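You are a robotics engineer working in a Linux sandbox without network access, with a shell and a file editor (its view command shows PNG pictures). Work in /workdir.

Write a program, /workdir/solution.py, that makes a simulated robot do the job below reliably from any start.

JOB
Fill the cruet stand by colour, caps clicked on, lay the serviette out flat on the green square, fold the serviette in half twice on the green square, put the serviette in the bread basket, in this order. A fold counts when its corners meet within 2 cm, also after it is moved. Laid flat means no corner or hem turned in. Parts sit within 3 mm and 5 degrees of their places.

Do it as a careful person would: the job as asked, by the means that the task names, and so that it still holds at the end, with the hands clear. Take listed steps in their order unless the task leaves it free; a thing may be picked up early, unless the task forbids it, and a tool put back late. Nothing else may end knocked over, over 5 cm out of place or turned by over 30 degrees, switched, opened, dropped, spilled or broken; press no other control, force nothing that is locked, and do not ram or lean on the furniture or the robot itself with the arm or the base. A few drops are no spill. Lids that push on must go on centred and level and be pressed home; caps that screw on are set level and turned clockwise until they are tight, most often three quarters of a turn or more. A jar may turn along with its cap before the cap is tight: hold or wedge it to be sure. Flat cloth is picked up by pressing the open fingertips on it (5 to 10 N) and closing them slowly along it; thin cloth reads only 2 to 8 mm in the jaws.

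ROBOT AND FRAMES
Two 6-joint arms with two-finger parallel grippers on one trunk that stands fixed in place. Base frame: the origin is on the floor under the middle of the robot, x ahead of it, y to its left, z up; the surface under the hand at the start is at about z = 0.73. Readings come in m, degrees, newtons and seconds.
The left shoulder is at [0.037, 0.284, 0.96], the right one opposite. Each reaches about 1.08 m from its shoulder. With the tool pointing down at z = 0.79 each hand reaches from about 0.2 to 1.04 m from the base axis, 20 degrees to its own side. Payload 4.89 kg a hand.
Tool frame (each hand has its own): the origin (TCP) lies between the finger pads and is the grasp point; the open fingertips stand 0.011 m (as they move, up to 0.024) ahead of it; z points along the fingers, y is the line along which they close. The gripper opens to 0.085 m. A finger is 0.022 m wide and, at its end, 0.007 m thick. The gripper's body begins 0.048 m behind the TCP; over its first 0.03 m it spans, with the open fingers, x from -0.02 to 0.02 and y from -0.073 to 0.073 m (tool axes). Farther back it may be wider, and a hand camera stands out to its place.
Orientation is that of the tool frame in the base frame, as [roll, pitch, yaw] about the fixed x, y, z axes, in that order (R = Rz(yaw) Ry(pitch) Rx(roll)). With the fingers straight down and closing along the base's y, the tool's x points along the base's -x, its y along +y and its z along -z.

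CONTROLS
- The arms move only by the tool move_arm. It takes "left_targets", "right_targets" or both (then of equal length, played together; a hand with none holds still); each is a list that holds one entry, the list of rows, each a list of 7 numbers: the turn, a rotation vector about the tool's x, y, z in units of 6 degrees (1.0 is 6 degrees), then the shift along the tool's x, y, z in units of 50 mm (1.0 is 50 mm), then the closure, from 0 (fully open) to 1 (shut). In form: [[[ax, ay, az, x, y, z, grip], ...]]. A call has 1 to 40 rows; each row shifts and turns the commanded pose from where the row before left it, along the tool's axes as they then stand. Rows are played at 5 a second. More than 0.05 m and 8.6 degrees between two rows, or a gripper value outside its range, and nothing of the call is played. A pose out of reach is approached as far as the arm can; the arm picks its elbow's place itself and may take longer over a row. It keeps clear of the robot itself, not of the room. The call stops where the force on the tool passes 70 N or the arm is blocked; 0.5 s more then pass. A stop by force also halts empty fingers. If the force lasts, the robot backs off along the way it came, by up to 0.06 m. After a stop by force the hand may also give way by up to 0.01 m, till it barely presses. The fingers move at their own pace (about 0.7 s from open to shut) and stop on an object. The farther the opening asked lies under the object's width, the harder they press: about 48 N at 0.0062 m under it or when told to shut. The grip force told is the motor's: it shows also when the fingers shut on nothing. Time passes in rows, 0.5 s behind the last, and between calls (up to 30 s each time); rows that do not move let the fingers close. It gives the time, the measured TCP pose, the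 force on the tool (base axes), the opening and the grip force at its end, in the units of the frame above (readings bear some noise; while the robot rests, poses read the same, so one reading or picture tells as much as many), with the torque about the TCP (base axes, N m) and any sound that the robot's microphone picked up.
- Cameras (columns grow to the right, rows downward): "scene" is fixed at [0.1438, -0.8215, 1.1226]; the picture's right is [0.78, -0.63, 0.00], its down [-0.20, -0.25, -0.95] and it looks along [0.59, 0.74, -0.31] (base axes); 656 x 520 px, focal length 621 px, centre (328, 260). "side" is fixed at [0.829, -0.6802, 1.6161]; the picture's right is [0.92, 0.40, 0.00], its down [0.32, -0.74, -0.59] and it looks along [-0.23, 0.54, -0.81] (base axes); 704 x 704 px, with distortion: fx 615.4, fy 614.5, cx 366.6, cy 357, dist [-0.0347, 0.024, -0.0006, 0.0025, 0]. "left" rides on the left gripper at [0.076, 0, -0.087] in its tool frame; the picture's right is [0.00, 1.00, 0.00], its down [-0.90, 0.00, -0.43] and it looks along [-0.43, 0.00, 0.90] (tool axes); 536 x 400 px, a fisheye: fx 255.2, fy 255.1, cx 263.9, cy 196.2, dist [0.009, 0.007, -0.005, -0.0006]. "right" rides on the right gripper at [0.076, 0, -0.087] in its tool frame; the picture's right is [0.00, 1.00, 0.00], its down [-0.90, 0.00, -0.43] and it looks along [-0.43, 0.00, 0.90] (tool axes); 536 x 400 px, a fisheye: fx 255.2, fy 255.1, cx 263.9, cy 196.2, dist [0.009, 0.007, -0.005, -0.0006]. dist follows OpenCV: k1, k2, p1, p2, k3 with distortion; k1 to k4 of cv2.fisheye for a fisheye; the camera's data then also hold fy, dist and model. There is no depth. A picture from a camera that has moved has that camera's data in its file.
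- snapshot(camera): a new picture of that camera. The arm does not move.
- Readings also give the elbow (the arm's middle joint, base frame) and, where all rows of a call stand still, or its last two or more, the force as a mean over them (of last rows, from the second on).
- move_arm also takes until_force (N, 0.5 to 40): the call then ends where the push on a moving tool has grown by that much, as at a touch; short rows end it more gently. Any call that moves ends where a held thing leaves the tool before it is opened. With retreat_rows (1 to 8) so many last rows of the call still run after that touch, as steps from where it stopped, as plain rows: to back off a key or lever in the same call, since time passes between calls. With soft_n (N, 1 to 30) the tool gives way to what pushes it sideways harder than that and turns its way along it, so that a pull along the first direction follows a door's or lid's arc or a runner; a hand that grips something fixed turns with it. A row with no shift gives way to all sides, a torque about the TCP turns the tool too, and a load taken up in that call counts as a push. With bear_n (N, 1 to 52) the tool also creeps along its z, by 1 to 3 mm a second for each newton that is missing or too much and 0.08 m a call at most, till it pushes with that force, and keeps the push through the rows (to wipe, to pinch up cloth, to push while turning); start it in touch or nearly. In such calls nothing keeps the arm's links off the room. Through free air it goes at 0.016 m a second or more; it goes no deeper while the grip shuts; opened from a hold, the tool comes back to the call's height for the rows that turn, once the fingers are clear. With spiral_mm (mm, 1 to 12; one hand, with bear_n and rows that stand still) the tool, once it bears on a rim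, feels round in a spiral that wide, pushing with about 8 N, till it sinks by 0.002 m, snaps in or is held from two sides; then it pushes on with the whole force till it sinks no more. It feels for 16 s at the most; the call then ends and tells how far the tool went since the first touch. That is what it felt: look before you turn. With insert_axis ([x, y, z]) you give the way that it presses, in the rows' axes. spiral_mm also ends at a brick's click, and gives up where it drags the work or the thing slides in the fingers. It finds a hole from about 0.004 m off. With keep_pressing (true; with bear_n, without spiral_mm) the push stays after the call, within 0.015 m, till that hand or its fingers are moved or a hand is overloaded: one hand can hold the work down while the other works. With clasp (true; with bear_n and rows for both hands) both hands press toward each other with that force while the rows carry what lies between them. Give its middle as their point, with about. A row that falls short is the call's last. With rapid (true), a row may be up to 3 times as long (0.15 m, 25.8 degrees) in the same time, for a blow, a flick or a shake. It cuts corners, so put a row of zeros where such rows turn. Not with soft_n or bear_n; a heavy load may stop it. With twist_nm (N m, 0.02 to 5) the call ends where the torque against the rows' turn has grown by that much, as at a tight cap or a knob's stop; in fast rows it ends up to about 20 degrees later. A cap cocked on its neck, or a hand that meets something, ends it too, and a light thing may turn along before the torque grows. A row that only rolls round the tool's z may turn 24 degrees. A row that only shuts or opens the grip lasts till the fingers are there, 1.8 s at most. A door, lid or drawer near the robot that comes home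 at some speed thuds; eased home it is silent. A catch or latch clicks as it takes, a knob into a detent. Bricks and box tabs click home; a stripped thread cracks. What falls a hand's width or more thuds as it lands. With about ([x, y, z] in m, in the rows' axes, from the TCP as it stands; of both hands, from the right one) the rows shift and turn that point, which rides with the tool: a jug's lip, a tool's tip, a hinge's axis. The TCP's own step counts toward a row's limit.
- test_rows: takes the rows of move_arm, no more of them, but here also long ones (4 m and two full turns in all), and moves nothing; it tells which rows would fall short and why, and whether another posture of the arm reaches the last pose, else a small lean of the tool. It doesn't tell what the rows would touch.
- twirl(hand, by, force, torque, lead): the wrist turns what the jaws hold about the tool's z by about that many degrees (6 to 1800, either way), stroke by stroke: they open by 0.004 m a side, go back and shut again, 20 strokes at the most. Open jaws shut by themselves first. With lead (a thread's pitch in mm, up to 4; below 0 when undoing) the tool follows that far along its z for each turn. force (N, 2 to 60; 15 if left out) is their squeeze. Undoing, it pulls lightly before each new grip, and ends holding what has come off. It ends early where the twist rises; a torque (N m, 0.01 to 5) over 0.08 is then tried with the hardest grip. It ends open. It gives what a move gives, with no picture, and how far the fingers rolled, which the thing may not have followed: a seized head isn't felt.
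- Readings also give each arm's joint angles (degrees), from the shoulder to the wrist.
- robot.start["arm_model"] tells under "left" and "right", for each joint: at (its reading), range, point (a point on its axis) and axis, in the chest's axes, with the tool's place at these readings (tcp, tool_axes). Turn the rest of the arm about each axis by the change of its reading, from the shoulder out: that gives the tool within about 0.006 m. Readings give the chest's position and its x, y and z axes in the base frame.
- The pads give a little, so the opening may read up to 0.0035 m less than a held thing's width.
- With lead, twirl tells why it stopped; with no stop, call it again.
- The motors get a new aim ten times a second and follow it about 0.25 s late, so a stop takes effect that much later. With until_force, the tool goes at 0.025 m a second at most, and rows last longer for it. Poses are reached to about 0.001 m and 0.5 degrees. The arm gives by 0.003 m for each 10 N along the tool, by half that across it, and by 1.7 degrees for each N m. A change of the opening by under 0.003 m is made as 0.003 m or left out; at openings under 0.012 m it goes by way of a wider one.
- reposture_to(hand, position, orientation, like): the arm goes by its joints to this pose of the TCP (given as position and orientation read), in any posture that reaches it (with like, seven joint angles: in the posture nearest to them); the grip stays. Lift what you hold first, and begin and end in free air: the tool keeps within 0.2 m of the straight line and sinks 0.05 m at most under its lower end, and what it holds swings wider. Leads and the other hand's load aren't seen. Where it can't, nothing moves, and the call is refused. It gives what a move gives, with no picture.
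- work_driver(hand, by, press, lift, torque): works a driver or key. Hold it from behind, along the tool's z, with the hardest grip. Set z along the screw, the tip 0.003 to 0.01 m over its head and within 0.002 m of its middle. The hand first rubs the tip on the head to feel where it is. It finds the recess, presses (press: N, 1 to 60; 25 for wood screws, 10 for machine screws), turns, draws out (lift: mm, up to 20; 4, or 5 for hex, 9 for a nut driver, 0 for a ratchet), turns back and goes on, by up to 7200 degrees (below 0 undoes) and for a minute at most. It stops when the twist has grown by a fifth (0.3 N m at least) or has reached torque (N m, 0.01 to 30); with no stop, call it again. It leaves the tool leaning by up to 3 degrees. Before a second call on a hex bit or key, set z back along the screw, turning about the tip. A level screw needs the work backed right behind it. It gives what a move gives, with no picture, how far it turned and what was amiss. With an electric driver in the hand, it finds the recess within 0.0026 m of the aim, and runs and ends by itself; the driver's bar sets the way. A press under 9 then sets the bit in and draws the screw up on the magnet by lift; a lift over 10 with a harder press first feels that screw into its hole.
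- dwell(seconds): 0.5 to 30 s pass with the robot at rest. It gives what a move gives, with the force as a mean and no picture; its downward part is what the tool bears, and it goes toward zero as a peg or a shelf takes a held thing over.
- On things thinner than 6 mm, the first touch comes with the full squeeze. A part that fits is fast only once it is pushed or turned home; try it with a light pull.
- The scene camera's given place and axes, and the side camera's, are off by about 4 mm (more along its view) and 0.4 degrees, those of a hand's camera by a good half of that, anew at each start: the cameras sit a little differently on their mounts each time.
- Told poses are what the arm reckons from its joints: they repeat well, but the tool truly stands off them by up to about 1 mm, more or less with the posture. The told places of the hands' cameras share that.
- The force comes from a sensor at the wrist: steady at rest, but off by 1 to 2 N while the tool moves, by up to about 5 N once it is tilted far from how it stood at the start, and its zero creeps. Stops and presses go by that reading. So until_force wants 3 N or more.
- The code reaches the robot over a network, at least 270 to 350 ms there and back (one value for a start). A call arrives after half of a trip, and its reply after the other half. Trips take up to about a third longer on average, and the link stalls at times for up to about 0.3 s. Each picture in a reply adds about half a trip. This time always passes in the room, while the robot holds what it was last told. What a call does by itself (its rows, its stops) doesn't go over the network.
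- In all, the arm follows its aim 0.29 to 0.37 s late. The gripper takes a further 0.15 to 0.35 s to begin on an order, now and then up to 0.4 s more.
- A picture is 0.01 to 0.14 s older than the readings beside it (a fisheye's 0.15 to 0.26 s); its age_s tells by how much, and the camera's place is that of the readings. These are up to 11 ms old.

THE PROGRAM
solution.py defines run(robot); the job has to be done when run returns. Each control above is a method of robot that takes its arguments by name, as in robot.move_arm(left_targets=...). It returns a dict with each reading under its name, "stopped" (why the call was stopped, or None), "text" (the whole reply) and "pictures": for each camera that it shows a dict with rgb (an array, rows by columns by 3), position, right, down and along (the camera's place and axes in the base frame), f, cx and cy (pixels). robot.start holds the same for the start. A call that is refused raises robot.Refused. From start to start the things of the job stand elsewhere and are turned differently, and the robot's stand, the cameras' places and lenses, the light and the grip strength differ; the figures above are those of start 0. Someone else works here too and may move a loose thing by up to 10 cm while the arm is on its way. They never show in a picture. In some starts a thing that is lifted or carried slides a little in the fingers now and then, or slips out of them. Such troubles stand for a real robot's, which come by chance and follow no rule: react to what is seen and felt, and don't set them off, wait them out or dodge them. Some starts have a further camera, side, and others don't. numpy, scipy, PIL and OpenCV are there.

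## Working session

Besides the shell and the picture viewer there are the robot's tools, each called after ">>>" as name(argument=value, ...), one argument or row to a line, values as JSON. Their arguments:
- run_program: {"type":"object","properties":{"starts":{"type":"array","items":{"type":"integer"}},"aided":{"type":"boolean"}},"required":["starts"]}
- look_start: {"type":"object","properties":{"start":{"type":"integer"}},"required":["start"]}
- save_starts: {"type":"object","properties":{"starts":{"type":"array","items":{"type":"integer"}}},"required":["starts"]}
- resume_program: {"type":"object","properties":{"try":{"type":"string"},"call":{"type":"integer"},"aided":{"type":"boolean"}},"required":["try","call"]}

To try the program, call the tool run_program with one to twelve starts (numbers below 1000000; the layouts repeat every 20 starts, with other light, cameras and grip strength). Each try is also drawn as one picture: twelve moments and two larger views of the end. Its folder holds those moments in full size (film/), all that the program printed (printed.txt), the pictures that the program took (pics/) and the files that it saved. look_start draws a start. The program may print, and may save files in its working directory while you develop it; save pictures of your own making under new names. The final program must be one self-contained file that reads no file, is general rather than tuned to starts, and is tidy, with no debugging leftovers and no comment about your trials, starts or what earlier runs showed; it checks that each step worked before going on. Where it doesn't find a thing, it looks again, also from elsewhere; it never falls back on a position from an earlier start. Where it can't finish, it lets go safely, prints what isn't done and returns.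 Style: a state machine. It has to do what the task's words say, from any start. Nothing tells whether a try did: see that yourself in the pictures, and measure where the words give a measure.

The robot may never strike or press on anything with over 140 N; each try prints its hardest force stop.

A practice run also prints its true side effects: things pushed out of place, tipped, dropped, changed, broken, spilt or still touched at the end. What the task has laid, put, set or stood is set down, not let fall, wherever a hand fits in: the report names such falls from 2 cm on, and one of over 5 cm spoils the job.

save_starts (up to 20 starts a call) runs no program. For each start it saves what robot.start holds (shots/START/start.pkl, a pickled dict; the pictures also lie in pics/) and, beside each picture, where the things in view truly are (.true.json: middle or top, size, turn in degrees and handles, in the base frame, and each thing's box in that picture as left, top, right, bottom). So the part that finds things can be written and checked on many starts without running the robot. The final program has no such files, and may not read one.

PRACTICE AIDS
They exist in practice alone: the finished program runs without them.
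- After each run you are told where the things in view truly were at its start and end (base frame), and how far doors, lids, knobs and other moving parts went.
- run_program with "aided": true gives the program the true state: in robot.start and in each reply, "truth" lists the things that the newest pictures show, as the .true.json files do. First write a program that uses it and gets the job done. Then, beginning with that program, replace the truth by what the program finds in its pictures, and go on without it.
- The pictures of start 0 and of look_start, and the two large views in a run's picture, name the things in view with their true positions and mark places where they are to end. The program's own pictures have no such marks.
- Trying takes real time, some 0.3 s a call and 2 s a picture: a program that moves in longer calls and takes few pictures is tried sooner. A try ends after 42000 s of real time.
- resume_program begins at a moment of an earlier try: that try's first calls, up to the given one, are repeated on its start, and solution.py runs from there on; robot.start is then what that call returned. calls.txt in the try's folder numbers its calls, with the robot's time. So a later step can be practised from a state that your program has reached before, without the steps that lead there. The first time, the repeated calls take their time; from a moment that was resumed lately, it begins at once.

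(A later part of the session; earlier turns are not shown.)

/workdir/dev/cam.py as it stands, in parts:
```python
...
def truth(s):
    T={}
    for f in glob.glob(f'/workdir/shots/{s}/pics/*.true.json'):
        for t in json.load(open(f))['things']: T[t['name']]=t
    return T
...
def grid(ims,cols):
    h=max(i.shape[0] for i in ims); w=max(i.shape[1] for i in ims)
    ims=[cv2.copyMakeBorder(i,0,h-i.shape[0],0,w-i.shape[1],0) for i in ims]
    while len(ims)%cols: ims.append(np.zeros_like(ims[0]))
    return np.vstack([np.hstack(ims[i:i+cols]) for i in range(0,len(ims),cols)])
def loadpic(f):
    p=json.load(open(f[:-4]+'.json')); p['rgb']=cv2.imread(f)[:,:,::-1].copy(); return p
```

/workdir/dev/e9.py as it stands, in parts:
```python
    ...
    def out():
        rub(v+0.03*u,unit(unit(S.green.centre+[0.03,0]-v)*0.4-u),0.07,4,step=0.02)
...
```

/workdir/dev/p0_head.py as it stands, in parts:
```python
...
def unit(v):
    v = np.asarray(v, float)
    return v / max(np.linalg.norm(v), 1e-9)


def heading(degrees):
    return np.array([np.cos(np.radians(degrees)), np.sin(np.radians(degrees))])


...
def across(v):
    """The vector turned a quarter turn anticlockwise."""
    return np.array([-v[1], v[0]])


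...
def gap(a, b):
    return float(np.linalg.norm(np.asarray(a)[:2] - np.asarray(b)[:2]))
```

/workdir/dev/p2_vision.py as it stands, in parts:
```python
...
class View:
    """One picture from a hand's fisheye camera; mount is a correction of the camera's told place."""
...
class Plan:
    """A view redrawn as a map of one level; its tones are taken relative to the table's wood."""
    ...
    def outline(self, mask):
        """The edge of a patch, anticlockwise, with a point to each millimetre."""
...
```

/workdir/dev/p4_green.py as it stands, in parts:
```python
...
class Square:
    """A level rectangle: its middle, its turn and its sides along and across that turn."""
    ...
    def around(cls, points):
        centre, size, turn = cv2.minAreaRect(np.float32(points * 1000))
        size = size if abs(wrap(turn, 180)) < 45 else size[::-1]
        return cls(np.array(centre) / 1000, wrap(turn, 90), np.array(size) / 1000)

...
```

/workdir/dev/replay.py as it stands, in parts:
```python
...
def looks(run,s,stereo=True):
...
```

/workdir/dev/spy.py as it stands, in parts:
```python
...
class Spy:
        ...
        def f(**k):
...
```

View /tmp/a1.png

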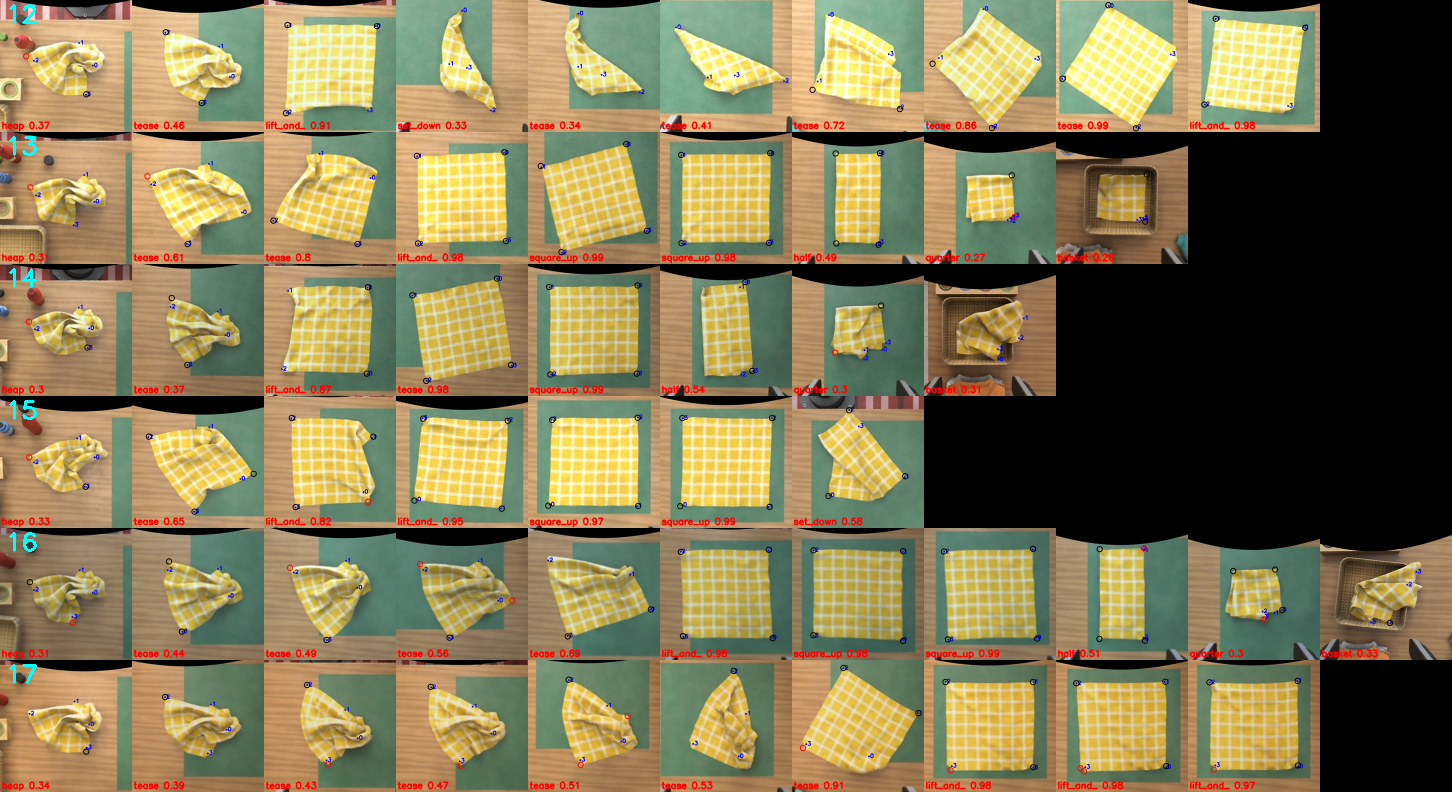

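View /tmp/a.png

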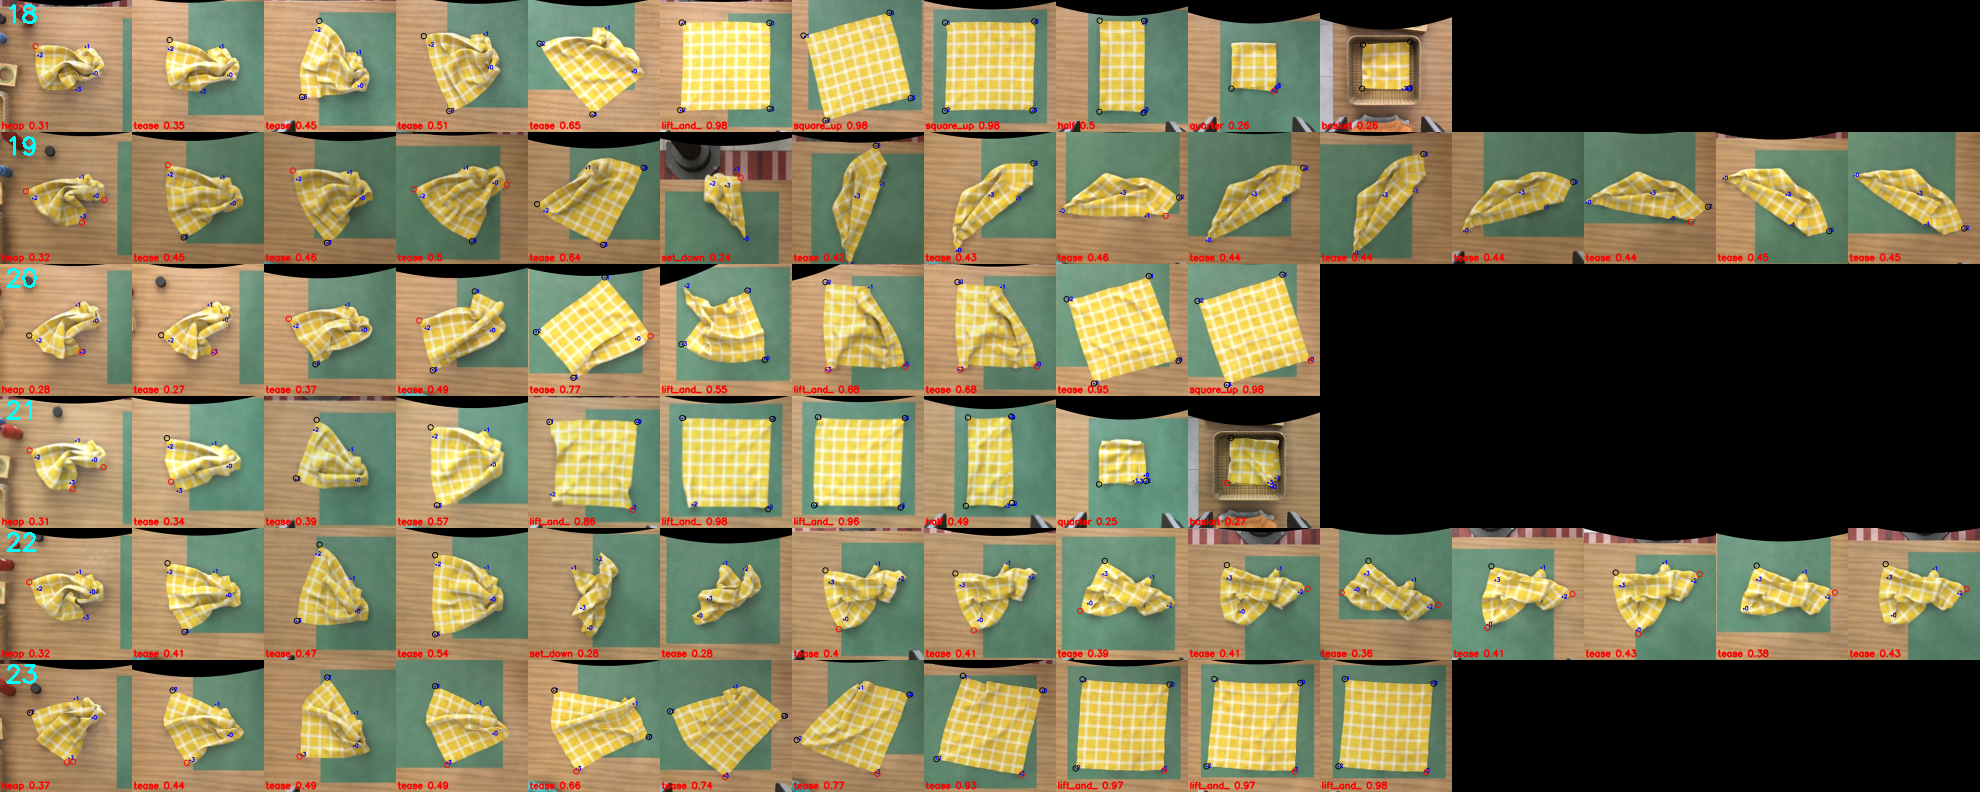

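```bash
cd /workdir; grep -v '^#' runs/015_start10/log.txt | cut -c1-220; for s in 13 18 16; do echo == $s; grep -E '^(LAYERS|TRUE|DO|P )' runs/014_start$s/log.txt | tail -14 | cut -c1-260; done
```

```text
start [848,239,1] [844,232,1] [549,223,3] [552,234,4] top 0.746 [0.085, 0.0398] [1, 0]
P left 0.0043
L [811,264,1] [813,254,1] [583,248,3] [594,258,4] top 0.762 [0.0043, 0.0429] [11, 0]
P right 0.0027
R [814,255,1] [815,247,1] [582,241,3] [587,246,4] top 0.762 [0.0043, 0.0027] [10, 7]
hang [691,249,41] [688,242,34] [677,244,36] [674,250,44] top 0.912 [0.0027, 0.0027] [0, -1]
wp0 [782,252,24] [785,246,14] [781,249,15] [776,255,24] top 0.893 [0.0027, 0.0027] [0, 0]
wp1 [779,258,1] [783,247,1] [777,246,1] [762,253,1] top 0.85 [0.0027, 0.0027] [0, -1]
wp2 [735,253,1] [739,244,2] [733,243,1] [721,250,1] top 0.794 [0.0027, 0.0027] [0, 0]
wp3 [730,254,1] [734,246,3] [728,244,1] [716,251,1] top 0.773 [0.0027, 0.0027] [2, 2]
open [731,255,1] [734,246,2] [728,244,1] [716,252,1] top 0.771 [0.0195, 0.0195] [0, 0]
left [731,255,1] [734,246,2] [728,244,1] [716,252,1] top 0.756 [0.0195, 0.0195] [0, -1]
== 13
DO square_up
TRUE 0.98 0.738 [[0.551, 0.444, 0.731], [0.557, 0.15, 0.731], [0.85, 0.152, 0.733], [0.847, 0.441, 0.734]] sides [0.296, 0.294, 0.293, 0.289] diags 0.418 0.411
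DO fold_once
P left 0.002
P right 0.002
TRUE 0.49 0.745 [[0.552, 0.296, 0.732], [0.559, 0.292, 0.731], [0.855, 0.285, 0.733], [0.849, 0.293, 0.735]] sides [0.297, 0.008, 0.296, 0.01] diags 0.303 0.29
DO fold_twice
P left 0.0028
P right 0.0024
LAYERS [0.0028, 0.0024] [0.702 0.224] [0.298 0.148] [[589, 302, 732], [594, 298, 731], [828, 290, 733], [812, 301, 735]]
TRUE 0.27 0.751 [[0.732, 0.293, 0.731], [0.738, 0.285, 0.732], [0.742, 0.296, 0.733], [0.724, 0.307, 0.736]] sides [0.016, 0.01, 0.012, 0.021] diags 0.01 0.026
DO put_into
P right 0.0044
TRUE 0.26 0.774 [[0.921, -0.184, 0.736], [0.913, -0.186, 0.736], [0.915, -0.186, 0.735], [0.92, -0.207, 0.735]] sides [0.023, 0.008, 0.002, 0.022] diags 0.006 0.022
== 18
DO square_up
TRUE 0.98 0.738 [[0.451, 0.495, 0.731], [0.456, 0.201, 0.731], [0.745, 0.199, 0.734], [0.747, 0.49, 0.731]] sides [0.296, 0.294, 0.289, 0.291] diags 0.417 0.41
DO fold_once
P left 0.0025
P right 0.0021
TRUE 0.5 0.744 [[0.448, 0.345, 0.731], [0.456, 0.343, 0.731], [0.749, 0.341, 0.734], [0.744, 0.346, 0.733]] sides [0.296, 0.008, 0.293, 0.007] diags 0.301 0.288
DO fold_twice
P left 0.0044
P right 0.0051
LAYERS [0.0029, 0.0025] [0.597 0.274] [0.3   0.149] [[482, 344, 732], [485, 342, 731], [718, 339, 734], [707, 344, 731]]
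TRUE 0.26 0.757 [[0.626, 0.346, 0.731], [0.639, 0.334, 0.731], [0.643, 0.338, 0.735], [0.629, 0.346, 0.733]] sides [0.003, 0.018, 0.006, 0.016] diags 0.019 0.016
DO put_into
P right 0.0029
TRUE 0.26 0.773 [[0.811, -0.239, 0.736], [0.808, -0.241, 0.735], [0.807, -0.239, 0.735], [0.811, -0.258, 0.735]] sides [0.019, 0.004, 0.002, 0.019] diags 0.004 0.017
== 16
DO square_up
TRUE 0.99 0.735 [[0.765, 0.346, 0.731], [0.472, 0.333, 0.732], [0.479, 0.039, 0.731], [0.772, 0.053, 0.731]] sides [0.293, 0.293, 0.294, 0.293] diags 0.42 0.41
DO fold_once
P left 0.002
P right 0.002
TRUE 0.51 0.744 [[0.748, 0.198, 0.733], [0.453, 0.198, 0.734], [0.447, 0.191, 0.737], [0.743, 0.197, 0.732]] sides [0.005, 0.295, 0.009, 0.296] diags 0.301 0.29
DO fold_twice
P left 0.0025
P right 0.0028
LAYERS [0.002, 0.0028] [0.597 0.126] [0.301 0.149] [[704, 218, 733], [477, 186, 733], [463, 176, 739], [709, 213, 736]]
TRUE 0.3 0.752 [[0.622, 0.217, 0.731], [0.632, 0.192, 0.731], [0.627, 0.153, 0.731], [0.646, 0.155, 0.731]] sides [0.066, 0.027, 0.039, 0.019] diags 0.064 0.04
DO put_into
P right 0.0039
TRUE 0.33 0.779 [[0.834, -0.438, 0.735], [0.833, -0.383, 0.737], [0.708, -0.318, 0.731], [0.665, -0.287, 0.731]] sides [0.227, 0.055, 0.141, 0.053] diags 0.174 0.193
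```

```bash
cd /workdir; for s in 19 22 20; do echo == $s; grep -n -A22 'DO lift_and_lay' runs/014_start$s/log.txt | head -24 | cut -c1-250; done
```

```text
== 19
63:DO lift_and_lay
64-#47 t841 c98.6 mv   L[0.5642, 0.2726, 0.756] F[-0.2, -0.3, -0.1] w0.0396 R[0.7704, 0.1626, 0.7556] F[0.8, -0.2, -0.4] w0.0403
65-#48 t870 c100.4 mv {'bear_n': 7}  L[0.5646, 0.2724, 0.7537] F[-2.3, 0.1, 8.3] w0.0399
66-#49 t938 c103.6 mv   L[0.5829, 0.2803, 0.7557] F[-1.9, -1.2, 7.9] w0.0023
67-P left 0.0023
68-#50 t974 c105.4 mv {'bear_n': 7}  R[0.7704, 0.1626, 0.7538] F[-1.0, -0.9, 6.7] w0.0403
69-#51 t1047 c108.6 mv   R[0.7661, 0.1817, 0.7556] F[0.0, -2.3, 7.2] w0.0017
70-P right 0.0017
71-#52 t1163 c114.1 mv   L[0.3667, 0.2422, 1.109] F[-0.2, -0.3, 0.3] w0.0023 R[0.3658, 0.0383, 1.1065] F[0.7, 0.7, -0.3] w0.0007
72-DO set_down
73-#53 t1186 c115.5 mv   R[0.3658, 0.038, 1.1545] F[0.0, 0.0, -0.5] w0.0399
74-#54 t1242 c119.3 mv   R[0.4797, -0.3803, 1.0603] F[0.1, 0.4, 0.0] w0.0399
75-#55 t1301 c123.1 mv   L[0.549, 0.298, 0.7588] F[-0.4, -0.2, 0.3] w0.0023
76-#56 t1333 c124.9 mv {'bear_n': 4}  L[0.5488, 0.2977, 0.7561] F[-0.6, 0.0, 3.6] w0.0023
77-#57 t1381 c127.8 mv   L[0.5492, 0.2985, 0.7529] F[-0.8, -1.0, 3.4] w0.0502
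78-#58 t1401 c129.4 mv   L[0.5491, 0.2985, 0.7914] F[-0.2, -0.2, -0.3] w0.0502
79-#59 t1417 c134.8 mv   L[0.6636, 0.2486, 1.0747] F[-0.8, -0.2, 0.1] w0.0848
80-#60 t1420 c134.8 snapshot {'camera': 'left'} 
81-#61 t1428 c137.5 mv   L[0.543, 0.2582, 1.1045] F[-0.4, -0.4, -0.2] w0.0848
82-#62 t1431 c137.5 snapshot {'camera': 'left'} 
83-#63 t1439 c140.5 mv   L[0.5427, 0.3981, 1.1044] F[-0.5, -0.2, -0.5] w0.0848
84-#64 t1442 c140.5 snapshot {'camera': 'left'} 
85-LOOK 6 set_down A0.0172 0 0 open False flat False box [0.211 0.111] -0.055 0.013 []
== 22
56:DO lift_and_lay
57-#43 t612 c86.9 mv   L[0.6356, -0.0708, 0.7553] F[-0.4, 0.4, -0.3] w0.04 R[0.8457, -0.073, 0.7557] F[-0.7, -0.1, 0.5] w0.04
58-#44 t638 c88.7 mv {'bear_n': 7}  L[0.6363, -0.0711, 0.7531] F[-1.9, 1.3, 7.7] w0.0405
59-#45 t696 c91.8 mv   L[0.6474, -0.0833, 0.7548] F[-1.3, 1.9, 7.7] w0.0032
60-P left 0.0032
61-#46 t741 c93.5 mv {'bear_n': 7}  R[0.8465, -0.0726, 0.754] F[-1.8, -0.9, 7.7] w0.04
62-#47 t816 c96.6 mv   R[0.8463, -0.0726, 0.7557] F[-0.5, -0.6, 9.4] w0.0016
63-P right 0.0016
64-#48 t875 c99.2 mv  stopped in row 9 (left hand): the arm was blocked (arm near the other arm); the commanded pose is now the measured one L[0.648, -0.083, 0.9782] F[0.3, 0.2, -0.1] w0.0027 R[0.8453, -0.0727, 0.9769] F[-2.8, -0.2, 0.9] w0.0016 left
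65-DO set_down
66-#49 t912 c100.9 mv  stopped in row 5 (right hand): the held thing left the tool; the commanded pose is now the measured one L[0.6486, 0.0178, 0.8984] F[0.0, -0.1, -0.4] w0.0027 stops so far: 1
67-#50 t945 c102.6 mv {'bear_n': 4}  L[0.6485, 0.018, 0.8907] F[-0.1, 0.0, -0.2] w0.0027 stops so far: 1
68-#51 t976 c104.4 mv {'bear_n': 4}  L[0.6483, 0.018, 0.8841] F[-0.1, 0.5, -0.4] w0.0027 stops so far: 1
69-#52 t1005 c106.1 mv {'bear_n': 4}  L[0.6487, 0.0174, 0.8766] F[-0.2, 0.2, -0.7] w0.0027 stops so far: 1
70-#53 t1033 c108.8 mv   L[0.6485, 0.0174, 0.8734] F[0.3, 0.2, -0.1] w0.0505 stops so far: 1
71-#54 t1040 c110.3 mv   L[0.6482, 0.0176, 0.9135] F[-0.1, 0.5, -0.5] w0.0505 stops so far: 1
72-#55 t1047 c112.4 mv   R[0.7678, -0.0241, 0.8889] F[-0.3, -0.2, 0.7] w0.0003 right hand out of reach, approached as far as the arm can: row 5 (row 5: the arm would meet the other arm; short by 0.018 m and 0.0 degrees) stops so far: 1
73-#56 t1055 c114.1 mv {'bear_n': 4}  R[0.7676, -0.024, 0.8832] F[-0.2, -0.3, 0.8] w0.0003 stops so far: 1
74-#57 t1061 c115.8 mv {'bear_n': 4}  R[0.7675, -0.024, 0.88] F[0.2, -0.2, 0.4] w0.0003 stops so far: 1
75-#58 t1069 c117.5 mv {'bear_n': 4}  R[0.7677, -0.024, 0.8735] F[-0.4, -0.5, 0.3] w0.0003 stops so far: 1
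76-#59 t1077 c120.3 mv   R[0.7676, -0.0238, 0.8705] F[-0.3, -0.1, 0.7] w0.0505 stops so far: 1
77-#60 t1083 c121.8 mv   R[0.7676, -0.0239, 0.9001] F[-0.3, -0.2, -0.2] w0.0505 right hand out of reach, approached as far as the arm can: row 3 (row 3: the arm would meet the other arm; short by 0.01 m and 0.0 degrees) stops so far: 1
78-#61 t1095 c125.5 mv   R[0.4793, -0.3791, 1.0595] F[-0.2, 0.5, 0.0] w0.0413 stops so far: 1
== 20
67:DO lift_and_lay
68-#51 t832 c104.0 mv   L[0.6059, 0.4105, 0.7555] F[0.6, -0.3, -0.8] w0.0397 R[0.754, 0.2153, 0.7576] F[0.2, -0.4, 0.2] w0.0403
69-#52 t863 c105.8 mv {'bear_n': 7}  L[0.6062, 0.4104, 0.7541] F[-1.6, -0.5, 7.9] w0.04
70-#53 t923 c109.0 mv   L[0.6054, 0.391, 0.7559] F[0.7, 1.7, 4.9] w0.0019
71-P left 0.0019
72-#54 t962 c110.8 mv {'bear_n': 7}  R[0.7552, 0.2169, 0.7539] F[-0.6, -1.5, 6.7] w0.0403
73-#55 t1016 c114.0 mv   R[0.7349, 0.218, 0.7557] F[1.8, -0.9, 6.9] w0.0019
74-P right 0.0019
75-#56 t1088 c117.7 mv   L[0.766, 0.421, 1.0625] F[-0.5, 0.3, -0.7] w0.0019 R[0.8053, 0.2224, 1.0502] F[-0.8, -1.5, 1.5] w0.0019 right hand out of reach, approached as far as the arm can: row 13 (row 13: joint 3 at its end (1 is at the shoulder); sho
76-#57 t1112 c118.9 mv   L[0.7941, 0.4396, 1.0679] F[-0.4, -0.6, -0.9] w0.0019 R[0.8118, 0.2218, 1.0539] F[-1.0, -1.1, 1.3] w0.0019 right hand out of reach, approached as far as the arm can: row 1 (row 1: joint 3 at its end (1 is at the shoulder); sh
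77-#58 t1149 c120.9 mv {'until_force': 3}  L[0.8127, 0.4542, 1.0728] F[-0.5, -0.6, -1.0] w0.0019 R[0.8245, 0.2182, 1.0601] F[-0.9, -0.8, 1.7] w0.0019 right hand out of reach, approached as far as the arm can: row 5 (row 5: joint 3 at its end (1 is at
78-#59 t1169 c122.1 mv   L[0.8338, 0.4627, 1.0626] F[0.1, -2.1, -1.4] w0.0019 R[0.8342, 0.2191, 1.0569] F[-0.9, -0.2, 2.3] w0.0019 right hand out of reach, approached as far as the arm can: row 1 (row 1: joint 3 at its end (1 is at the shoulder); sho
79-#60 t1239 c125.7 mv   L[0.6559, 0.3803, 0.756] F[7.1, 3.4, 31.8] w0.0015 R[0.6067, 0.2368, 0.7573] F[0.6, -0.2, 0.8] w0.0019
80-#61 t1279 c127.5 mv {'bear_n': 4}  L[0.6505, 0.3787, 0.7562] F[0.9, 0.4, 5.3] w0.0015 R[0.6075, 0.2372, 0.7554] F[0.3, -0.2, 3.9] w0.0019
81-#62 t1351 c131.2 mv   L[0.6275, 0.3886, 0.7517] F[-1.0, -0.1, 10.0] w0.0508 R[0.5901, 0.2197, 0.7518] F[0.5, 0.7, 3.9] w0.0499
82-#63 t1376 c132.8 mv   L[0.6237, 0.3894, 0.7882] F[0.0, -0.2, -0.8] w0.0493 R[0.5899, 0.2195, 0.7899] F[0.5, 0.3, 0.3] w0.0496
83-#64 t1391 c137.6 mv   R[0.4798, -0.3788, 1.0604] F[0.4, 0.8, 0.1] w0.0409
84-#65 t1401 c140.8 mv   L[0.7632, 0.4136, 1.0873] F[-0.1, -0.4, -1.2] w0.0849
85-#66 t1404 c140.8 snapshot {'camera': 'left'} 
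86-#67 t1413 c143.6 mv   L[0.8043, 0.3271, 1.1093] F[0.4, 0.1, -0.6] w0.0849
87-#68 t1416 c143.6 snapshot {'camera': 'left'} 
88-#69 t1422 c146.0 mv   L[0.7778, 0.3073, 1.1323] F[0.0, 0.0, -0.9] w0.0849
89-#70 t1425 c146.0 snapshot {'camera': 'left'} 
--
```

```bash
cd /workdir; cat > /tmp/t1.py <<'EOF'
import sys; sys.path.insert(0,'/workdir/dev')
from replay import *
def quad(cl):
    sq=S.Square.around(cl.outline); E=cl.outline; n=len(E); out=[]
    for k in range(4):
        i=np.argmax(E@S.heading(sq.turn+45+90*k)); L=[]
        for sign in (1,-1):
            st=E[(i+sign*np.arange(32,85))%n]; m=st.mean(0); w=S.unit((np.arange(53)-26)@st); L.append((m,w,((st-m)@S.across(w)).std()))
        (a,u,r1),(b,v,r2)=L; t=np.linalg.solve(np.c_[u,-v],b-a); tip=a+t[0]*u; inw=S.unit(u+v)
        near=E[(i+np.arange(-40,41))%n]
        out.append((tip,((near-tip)@inw).min(),max(r1,r2),inw))
    return out
for s in range(12,24):
    for k,tag,cl,C,op,nxt in looks('014',s,False):
        if cl.found and cl.area>0.07:
            q=quad(cl); r=[]
            for tip,b,rough,inw in q:
                j=np.argmin(np.linalg.norm(C[:,:2]-tip,axis=1)); r.append(f"{j}:b{b*1e3:.1f} t{(C[j,:2]-tip)@inw*1e3:.0f} r{rough*1e3:.1f}")
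            T=np.array([x[0] for x in q]); print(s,k,op,'A%.4f'%cl.area,np.round(np.linalg.norm(T-np.roll(T,1,0),axis=1)*1e3).astype(int),' | '.join(r))
EOF
python3 /tmp/t1.py
```

```text
12 3 0.91 A0.0806 [291 268 294 302] 3:b-5.0 t-2 r0.9 | 0:b1.5 t1 r0.8 | 1:b1.5 t2 r1.0 | 2:b13.0 t11 r0.7
12 8 0.86 A0.0758 [295 293 275 251] 2:b4.2 t2 r0.3 | 3:b19.1 t39 r2.2 | 0:b-2.2 t5 r0.6 | 1:b8.2 t27 r0.7
12 9 0.99 A0.0868 [296 296 286 292] 2:b1.6 t-1 r0.6 | 3:b13.7 t37 r1.7 | 0:b2.5 t4 r0.3 | 1:b5.5 t3 r0.5
12 10 0.98 A0.0859 [296 283 296 289] 3:b7.8 t23 r1.5 | 0:b-0.2 t2 r0.3 | 1:b3.6 t2 r0.4 | 2:b3.7 t2 r0.5
13 3 0.8 A0.0703 [298 246 212 267] 3:b0.9 t-1 r0.5 | 0:b1.6 t31 r0.8 | 1:b-10.1 t4 r1.3 | 2:b4.6 t3 r0.3
13 4 0.98 A0.0863 [292 294 286 292] 3:b3.3 t3 r0.8 | 0:b-0.6 t-0 r0.4 | 1:b1.6 t0 r0.8 | 2:b0.4 t-4 r0.5
13 5 0.99 A0.0869 [294 296 290 292] 3:b4.5 t3 r0.9 | 0:b0.7 t-0 r0.5 | 1:b2.4 t1 r2.3 | 2:b-0.4 t-4 r0.4
13 6 0.98 A0.0869 [291 294 293 295] 3:b3.3 t2 r0.8 | 0:b1.9 t1 r0.4 | 1:b1.2 t1 r0.4 | 2:b-1.3 t-3 r0.4
14 3 0.87 A0.0769 [295 284 257 286] 3:b2.8 t-1 r0.5 | 0:b0.1 t4 r0.9 | 1:b-1.1 t0 r2.0 | 2:b7.3 t10 r1.2
14 4 0.98 A0.0855 [296 286 284 295] 3:b2.2 t-3 r0.5 | 0:b-0.8 t-2 r1.0 | 1:b1.3 t1 r0.6 | 2:b8.3 t7 r1.2
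14 5 0.99 A0.0863 [292 283 292 297] 3:b1.8 t-2 r0.5 | 0:b-1.3 t-4 r0.4 | 1:b0.8 t0 r0.3 | 2:b5.7 t6 r0.5
15 3 0.82 A0.0720 [259 272 246 294] 0:b12.5 t46 r2.9 | 1:b15.4 t30 r4.6 | 2:b0.1 t-1 r0.4 | 3:b1.6 t-2 r0.5
15 4 0.95 A0.0835 [295 292 284 276] 1:b2.3 t1 r0.4 | 2:b-3.9 t-3 r0.4 | 3:b3.6 t4 r0.6 | 0:b3.9 t7 r0.5
15 5 0.97 A0.0862 [299 293 284 291] 1:b2.3 t2 r0.5 | 2:b-3.3 t-2 r0.3 | 3:b2.1 t2 r0.4 | 0:b2.9 t4 r0.6
15 6 0.99 A0.0876 [295 294 297 296] 1:b1.8 t1 r0.3 | 2:b-0.6 t1 r0.4 | 3:b4.2 t5 r0.4 | 0:b2.8 t5 r0.4
16 6 0.98 A0.0869 [299 294 295 293] 0:b4.1 t2 r0.3 | 1:b1.9 t3 r0.5 | 2:b5.9 t5 r0.4 | 3:b7.1 t4 r0.5
16 7 0.98 A0.0877 [300 294 301 292] 0:b3.0 t2 r0.5 | 1:b2.7 t3 r0.3 | 2:b4.6 t4 r0.3 | 3:b6.1 t4 r0.5
16 8 0.99 A0.0879 [297 295 299 300] 0:b3.2 t1 r0.5 | 1:b2.0 t3 r0.4 | 2:b4.8 t4 r0.3 | 3:b5.7 t4 r0.4
17 7 0.91 A0.0802 [289 214 285 301] 0:b-1.0 t59 r1.0 | 1:b1.8 t1 r0.5 | 2:b-0.9 t-2 r1.6 | 3:b11.6 t23 r0.3
17 8 0.98 A0.0858 [284 296 294 295] 0:b7.4 t4 r0.5 | 1:b3.8 t2 r0.5 | 2:b-1.3 t-2 r0.3 | 3:b11.1 t22 r0.4
17 9 0.98 A0.0860 [283 292 296 299] 0:b7.6 t4 r0.6 | 1:b2.1 t1 r0.4 | 2:b2.1 t3 r0.6 | 3:b9.9 t21 r0.4
17 10 0.97 A0.0848 [290 292 284 292] 0:b7.6 t4 r0.4 | 1:b3.3 t1 r0.4 | 2:b-9.1 t-7 r0.5 | 3:b11.5 t22 r0.3
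18 6 0.98 A0.0863 [301 286 291 297] 3:b6.3 t2 r0.5 | 0:b1.2 t0 r0.5 | 1:b2.1 t3 r0.3 | 2:b4.2 t3 r0.4
18 7 0.98 A0.0868 [301 289 290 293] 3:b3.4 t0 r0.3 | 0:b1.7 t1 r0.4 | 1:b0.9 t2 r0.5 | 2:b4.1 t2 r0.3
18 8 0.98 A0.0866 [295 289 292 295] 3:b3.4 t0 r0.3 | 0:b1.9 t0 r0.4 | 1:b-1.1 t-1 r0.4 | 2:b2.2 t1 r0.6
20 9 0.95 A0.0844 [291 290 281 288] 0:b2.7 t1 r0.6 | 1:b-2.5 t-2 r0.2 | 2:b-2.0 t0 r0.5 | 3:b-1.8 t-4 r0.5
20 10 0.98 A0.0864 [291 294 295 288] 0:b3.1 t1 r0.6 | 1:b0.5 t-0 r0.2 | 2:b-1.8 t1 r0.5 | 3:b-0.5 t-3 r0.7
21 5 0.86 A0.0756 [246 288 307 274] 3:b-7.6 t-10 r2.5 | 0:b2.8 t3 r0.3 | 1:b13.9 t12 r0.6 | 2:b1.0 t11 r1.3
21 6 0.98 A0.0856 [261 295 298 297] 3:b-1.3 t-3 r0.5 | 0:b0.6 t0 r0.4 | 1:b4.0 t3 r0.4 | 2:b-2.9 t12 r0.5
21 7 0.96 A0.0854 [284 294 292 291] 3:b-0.9 t-2 r0.4 | 0:b0.6 t-1 r0.4 | 1:b3.7 t5 r0.8 | 2:b1.7 t-1 r0.7
23 8 0.93 A0.0813 [286 291 263 289] 3:b8.7 t7 r0.4 | 0:b2.7 t-0 r0.6 | 1:b0.8 t4 r0.8 | 2:b0.3 t-2 r0.5
23 9 0.97 A0.0854 [289 285 291 296] 3:b3.9 t2 r0.4 | 0:b0.3 t1 r0.7 | 1:b2.9 t5 r0.6 | 2:b0.6 t-2 r0.6
23 10 0.97 A0.0842 [293 291 281 289] 3:b5.6 t4 r0.4 | 0:b-1.6 t-3 r0.6 | 1:b-3.4 t0 r0.2 | 2:b1.6 t-1 r0.4
23 11 0.98 A0.0859 [293 292 290 293] 3:b6.4 t5 r0.4 | 0:b-0.7 t-2 r0.5 | 1:b-2.1 t-3 r0.4 | 2:b1.9 t0 r0.3
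```

```bash
cd /workdir; cat > /tmp/t1.py <<'EOF'
import sys; sys.path.insert(0,'/workdir/dev')
from replay import *
def sharp(E,i):
    n=len(E); idx=i+np.arange(-20,21); P=lambda k:E[(idx+k)%n]
    a=P(14)-P(3); b=P(-3)-P(-14); ang=np.degrees(np.arctan2(b[:,0]*a[:,1]-b[:,1]*a[:,0],(a*b).sum(1))); j=np.argmax(ang); return ang[j],E[idx[j]%n]
tiles=[]
for s in range(12,24):
    for k,tag,cl,C,op,nxt in looks('014',s,False):
        if cl.found and cl.area>0.08:
            sq=S.Square.around(cl.outline); r=[]
            for q in range(4):
                i=np.argmax(cl.outline@S.heading(sq.turn+45+90*q)); a,p=sharp(cl.outline,i); j=np.argmin(np.linalg.norm(C[:,:2]-p,axis=1))
                w=[w for w in cl.wedges if S.gap(w.tip,p)<0.02]
                r.append(f"{j}:a{a:.0f} d{np.linalg.norm(C[j,:2]-p)*1e3:.0f}"+(f" b{w[0].blunt*1e3:.1f} m{w[0].match:.2f}" if w else ' -'))
                if a<76:
                    pl=S.Plan(cl.plan.view,p,0.04,cell=0.0005); im=np.clip(pl.rgb,0,255).astype(np.uint8)[:,:,::-1].copy(); cv2.circle(im,tuple(((C[j,:2]-pl.origin)/pl.cell)[::-1].round().astype(int).tolist()),2,(255,0,0),-1); cv2.putText(im,f'{s}.{k} a{a:.0f}',(2,14),0,0.5,(0,0,255),1); tiles.append(im)
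            print(s,k,op,' | '.join(sorted(r)))
cv2.imwrite('/tmp/a.png',grid(tiles,10))
EOF
python3 /tmp/t1.py
```

```text
12 3 0.91 0:a84 d1 b3.0 m0.87 | 1:a87 d2 b2.7 m0.93 | 2:a70 d2 b5.9 m0.92 | 3:a94 d6 b6.9 m0.43
12 9 0.99 0:a92 d2 b1.8 m0.88 | 1:a84 d3 b1.8 m0.90 | 2:a72 d3 b5.8 m0.92 | 3:a66 d32 -
12 10 0.98 0:a93 d3 b3.0 m0.87 | 1:a89 d1 b1.3 m0.93 | 2:a81 d2 b3.8 m0.93 | 3:a55 d19 b4.4 m0.42
13 4 0.98 0:a86 d1 b2.9 m0.92 | 1:a86 d3 b2.6 m0.94 | 2:a82 d5 b4.5 m0.88 | 3:a95 d0 b1.1 m0.92
13 5 0.99 0:a86 d1 b2.6 m0.93 | 1:a79 d5 b5.1 m0.91 | 2:a87 d4 b3.2 m0.90 | 3:a90 d1 b2.2 m0.92
13 6 0.98 0:a82 d1 b3.3 m0.92 | 1:a86 d2 b2.4 m0.92 | 2:a89 d2 b2.6 m0.90 | 3:a90 d1 b2.5 m0.92
14 4 0.98 0:a86 d3 b3.3 m0.89 | 1:a89 d3 b2.6 m0.93 | 2:a79 d2 b2.5 m0.90 | 3:a90 d5 b0.6 m0.93
14 5 0.99 0:a89 d3 b3.4 m0.91 | 1:a83 d1 b3.6 m0.93 | 2:a80 d3 b2.3 m0.89 | 3:a89 d4 b2.0 m0.93
15 4 0.95 0:a72 d4 b4.9 m0.91 | 1:a82 d2 b3.8 m0.93 | 2:a128 d1 b3.3 m0.82 | 3:a118 d2 b2.4 m0.83
15 5 0.97 0:a78 d3 b4.7 m0.93 | 1:a83 d3 b3.3 m0.93 | 2:a124 d1 b2.4 m0.87 | 3:a105 d0 b2.0 m0.88
15 6 0.99 0:a76 d4 b4.7 m0.93 | 1:a86 d2 b3.4 m0.93 | 2:a102 d1 b1.3 m0.93 | 3:a87 d1 b1.7 m0.90
16 6 0.98 0:a73 d3 b4.6 m0.92 | 1:a90 d1 b1.8 m0.92 | 2:a84 d0 b0.9 m0.87 | 3:a79 d3 b2.2 m0.86
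16 7 0.98 0:a80 d1 b5.2 m0.91 | 1:a83 d1 b3.0 m0.92 | 2:a81 d2 b2.5 m0.90 | 3:a85 d4 b1.3 m0.89
16 8 0.99 0:a72 d2 b6.4 m0.91 | 1:a85 d1 b2.6 m0.92 | 2:a79 d1 b2.7 m0.91 | 3:a85 d2 b2.6 m0.90
17 7 0.91 0:a49 d66 - | 1:a88 d2 b3.8 m0.93 | 2:a91 d1 b2.4 m0.93 | 3:a62 d16 b3.7 m0.62
17 8 0.98 0:a70 d4 b2.0 m0.87 | 1:a95 d2 b0.7 m0.93 | 2:a105 d1 b0.5 m0.88 | 3:a57 d15 b4.1 m0.65
17 9 0.98 0:a71 d5 b2.0 m0.87 | 1:a85 d2 b2.5 m0.93 | 2:a100 d2 b0.0 m0.91 | 3:a60 d15 b4.5 m0.63
17 10 0.97 0:a73 d6 b1.5 m0.83 | 1:a86 d2 b4.2 m0.92 | 2:a125 d2 b0.4 m0.85 | 3:a57 d15 b4.6 m0.65
18 6 0.98 0:a88 d2 b1.5 m0.92 | 1:a85 d0 b3.1 m0.93 | 2:a88 d3 b2.7 m0.91 | 3:a83 d4 b1.9 m0.92
18 7 0.98 0:a83 d1 b3.2 m0.93 | 1:a82 d1 b3.9 m0.91 | 2:a86 d4 b2.5 m0.91 | 3:a86 d3 b2.4 m0.93
18 8 0.98 0:a82 d3 b4.2 m0.93 | 1:a90 d0 b3.4 m0.91 | 2:a83 d2 b4.1 m0.92 | 3:a83 d3 b2.5 m0.93
20 9 0.95 0:a76 d2 b5.8 m0.93 | 1:a101 d0 b0.8 m0.92 | 2:a93 d3 b3.4 m0.93 | 3:a99 d2 b1.7 m0.91
20 10 0.98 0:a68 d3 b7.3 m0.92 | 1:a95 d2 b2.3 m0.92 | 2:a97 d2 b3.0 m0.93 | 3:a96 d3 b1.8 m0.88
21 6 0.98 0:a84 d0 b4.2 m0.91 | 1:a83 d2 b2.8 m0.90 | 2:a89 d16 b2.2 m0.27 | 3:a87 d2 b5.7 m0.89
21 7 0.96 0:a88 d2 b4.2 m0.92 | 1:a87 d3 b1.0 m0.91 | 2:a84 d5 b3.0 m0.91 | 3:a86 d2 b5.0 m0.90
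23 8 0.93 0:a75 d4 b5.7 m0.93 | 1:a84 d6 b3.7 m0.94 | 2:a86 d3 b3.5 m0.91 | 3:a46 d7 b8.9 m0.92
23 9 0.97 0:a110 d2 b0.7 m0.93 | 1:a85 d4 b3.1 m0.94 | 2:a89 d3 b3.1 m0.93 | 3:a52 d7 b7.8 m0.92
23 10 0.97 0:a106 d1 b1.3 m0.93 | 1:a99 d4 b2.6 m0.91 | 2:a89 d3 b2.9 m0.92 | 3:a48 d6 b8.5 m0.92
23 11 0.98 0:a99 d1 b3.1 m0.93 | 1:a100 d1 b1.1 m0.94 | 2:a89 d2 b2.0 m0.93 | 3:a48 d12 b8.9 m0.91
```

View /tmp/a.png

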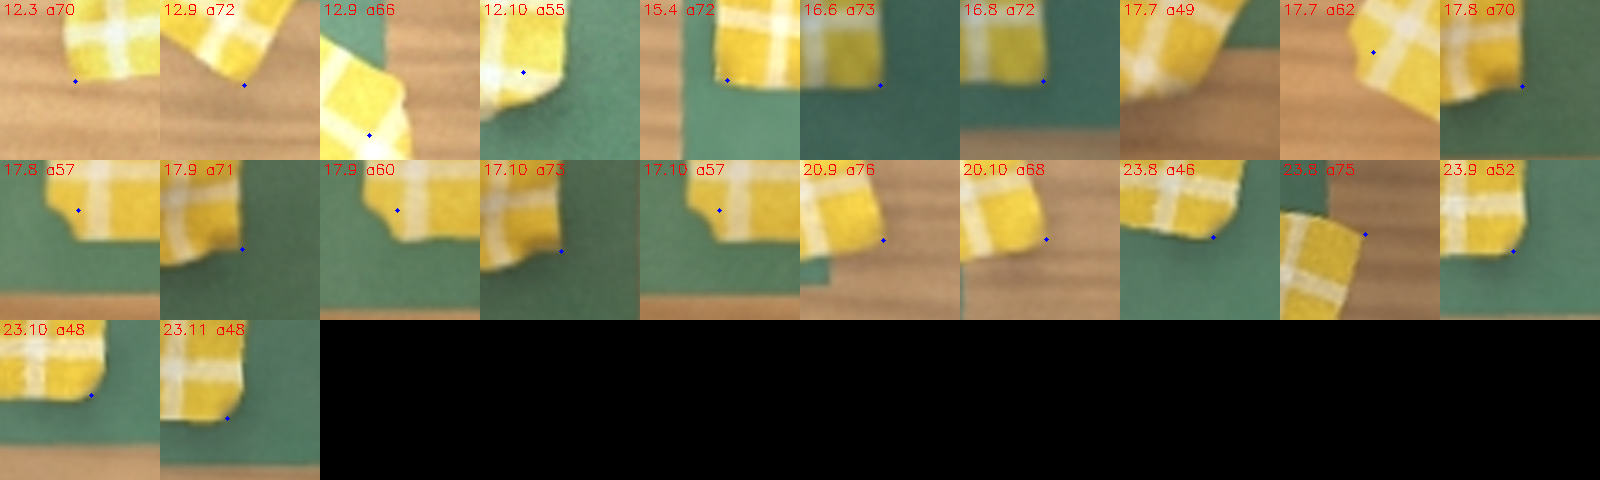

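```bash
cd /workdir; for s in 3 43 63 17 37 57 77 97 117 137 157 177; do echo $s $(tail -1 runs/016_start$s/log.txt); done; grep -h -B3 -A4 EDGE runs/016_start{37,57}/log.txt | cut -c1-170 | head -24; cat dev/cam.py | head -40
cat > /tmp/t2.py <<'EOF'
import sys; sys.path.insert(0,'/workdir/dev')
from replay import *
tiles=[]
for s in range(12,24):
    d=f'/workdir/runs/014_start{s}'; pics=[f for f in sorted(glob.glob(d+'/pics/*.png')) if not f.split('/')[-1].startswith('000')]
    G=np.array(truth(s%20)['green square']['top'][:2]); row=[]
    v=S.View(loadpic(pics[2])); pl=S.Plan(v,G+[-0.1,0],0.3,S.TABLE,0.002); tiles.append(np.clip(pl.rgb*pl.seen[...,None],0,255).astype(np.uint8)[:,:,::-1])
cv2.imwrite('/tmp/a.png',grid(tiles,6))
EOF
python3 /tmp/t2.py
```

```text
3 -4 c3:-4 /-4 c4:-3 /-2 c2:-2 /-2 c5:-3 c7:-4
43 -3 c5:30 c7:14 /34 c4:31 /26 c6:29
63 -1 c7:8 /8 c1:8 /7 c5:-2 c2:-2 /-3 c3:-3 /4
17 9 c7:8 /7 c3:6 /6 c6:6 /6 c2:6 /17 c1:17
37 7 c3:6 /7 c7:7 /7 c5:-1 c1:-1 /-2 c4:-1
57 8 c4:8 /7 c5:1 c2:1 /-1 c6:1
77 8 c7:8 /2 c3:5 /3 c4:6 /5 c6:7 /4 c5:4
97 9 c6:7 /8 c2:7 /6 c3:6 /5 c7:7 /4 c1:7
117 8 c6:8 /7 c7:7 /7 c3:1 /4 c4:6 /5 c5:-1
137 8 c2:8 /7 c5:-1 c7:-1 /-2 c3:-2 /0 c1:1
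157 6 c5:0 c3:0 /0 c4:0 /0 c6:1
177 7 c7:6 /5 c4:6 /5 c6:7 /5 c3:5 /6 c5:6
#64 t878 c137.1 mv   L[0.9092, 0.1055, 0.7579] F[-0.1, 0.0, -0.1] w0.0
#65 t904 c138.8 mv {'bear_n': 4}  L[0.9094, 0.1054, 0.7549] F[-1.5, 0.2, 5.6] w0.0
#66 t1022 c145.2 mv {'bear_n': 4}  L[0.3805, 0.2002, 0.7549] F[1.7, -0.2, 5.3] w0.0
EDGE 0.36934876673468164 [0.368 0.193 0.713]
#67 t1027 c145.2 snapshot {'camera': 'left'} 
#68 t1058 c148.5 mv {'bear_n': 4}  L[0.451, 0.2002, 0.7548] F[-2.7, 0.0, 7.6] w0.0
EDGE [0.407 0.181 0.731]
#69 t1081 c149.8 mv   L[0.4506, 0.2003, 0.794] F[-0.3, 0.1, -0.8] w0.0
#70 t1119 c154.1 mv   L[0.4607, 0.1721, 0.8744] F[-0.4, -0.2, 0.1] w0.0853
#71 t1123 c154.1 snapshot {'camera': 'left'} 
CORNER c5 -1.0 [0.396 0.172 0.731] 2815
--
#50 t785 c104.0 mv   L[0.7736, 0.1806, 0.7577] F[0.8, -0.2, 0.4] w0.0
#51 t803 c105.8 mv {'bear_n': 4}  L[0.7739, 0.1807, 0.7542] F[-1.5, 0.7, 4.7] w0.0
#52 t873 c111.6 mv {'bear_n': 4}  L[0.3813, 0.2302, 0.7547] F[1.7, 0.3, 3.4] w0.0
EDGE 0.36949444618189936 [0.357 0.235 0.718]
#53 t878 c111.6 snapshot {'camera': 'left'} 
#54 t913 c114.8 mv {'bear_n': 4}  L[0.4502, 0.2313, 0.7549] F[0.3, 0.5, 0.1] w0.0
EDGE [0.395 0.226 0.731]
#55 t926 c116.2 mv   L[0.4508, 0.2312, 0.7937] F[-0.1, 0.2, -0.9] w0.0
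#56 t948 c120.6 mv   L[0.4566, 0.2225, 0.875] F[0.0, 0.3, 0.1] w0.0848
#57 t953 c120.6 snapshot {'camera': 'left'} 
CORNER c5 0.5 [0.392 0.223 0.731] 1946
import numpy as np, cv2, json, glob, pickle
def project(p,P):
    P=np.asarray(P,float); d=P-np.asarray(p['position'])
    x=d@np.asarray(p['right']); y=d@np.asarray(p['down']); z=d@np.asarray(p['along'])
    fx=p['f']; fy=p.get('fy',fx); m=p.get('model')
    if m=='fisheye':
        k=p['dist']; r=np.hypot(x,y); th=np.arctan2(r,z); t2=th*th
        s=th*(1+t2*(k[0]+t2*(k[1]+t2*(k[2]+t2*k[3]))))/np.maximum(r,1e-12)
        u,v=x*s,y*s
    else:
        u,v=x/z,y/z
        if m=='radial':
            k1,k2,p1,p2,k3=p['dist']; r2=u*u+v*v; g=1+r2*(k1+r2*(k2+r2*k3))
            u,v=u*g+2*p1*u*v+p2*(r2+2*u*u), v*g+p1*(r2+2*v*v)+2*p2*u*v
    return np.stack([fx*u+p['cx'],fy*v+p['cy']],-1)
def ortho(p,c,half,res,z):
    n=int(2*half/res); a=(np.arange(n)-(n-1)/2)*res
    X,Y=np.meshgrid(c[0]+a,c[1]+a,indexing='ij')
    uv=project(p,np.stack([X,Y,np.full_like(X,z)],-1)).astype(np.float32)
    return cv2.remap(p['rgb'],uv[...,0],uv[...,1],cv2.INTER_CUBIC)
def truth(s):
    T={}
    for f in glob.glob(f'/workdir/shots/{s}/pics/*.true.json'):
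        for t in json.load(open(f))['things']: T[t['name']]=t
    return T
def start(s): return pickle.load(open(f'/workdir/shots/{s}/start.pkl','rb'))
def grid(ims,cols):
    h=max(i.shape[0] for i in ims); w=max(i.shape[1] for i in ims)
    ims=[cv2.copyMakeBorder(i,0,h-i.shape[0],0,w-i.shape[1],0) for i in ims]
    while len(ims)%cols: ims.append(np.zeros_like(ims[0]))
    return np.vstack([np.hstack(ims[i:i+cols]) for i in range(0,len(ims),cols)])
def loadpic(f):
    p=json.load(open(f[:-4]+'.json')); p['rgb']=cv2.imread(f)[:,:,::-1].copy(); return p
```

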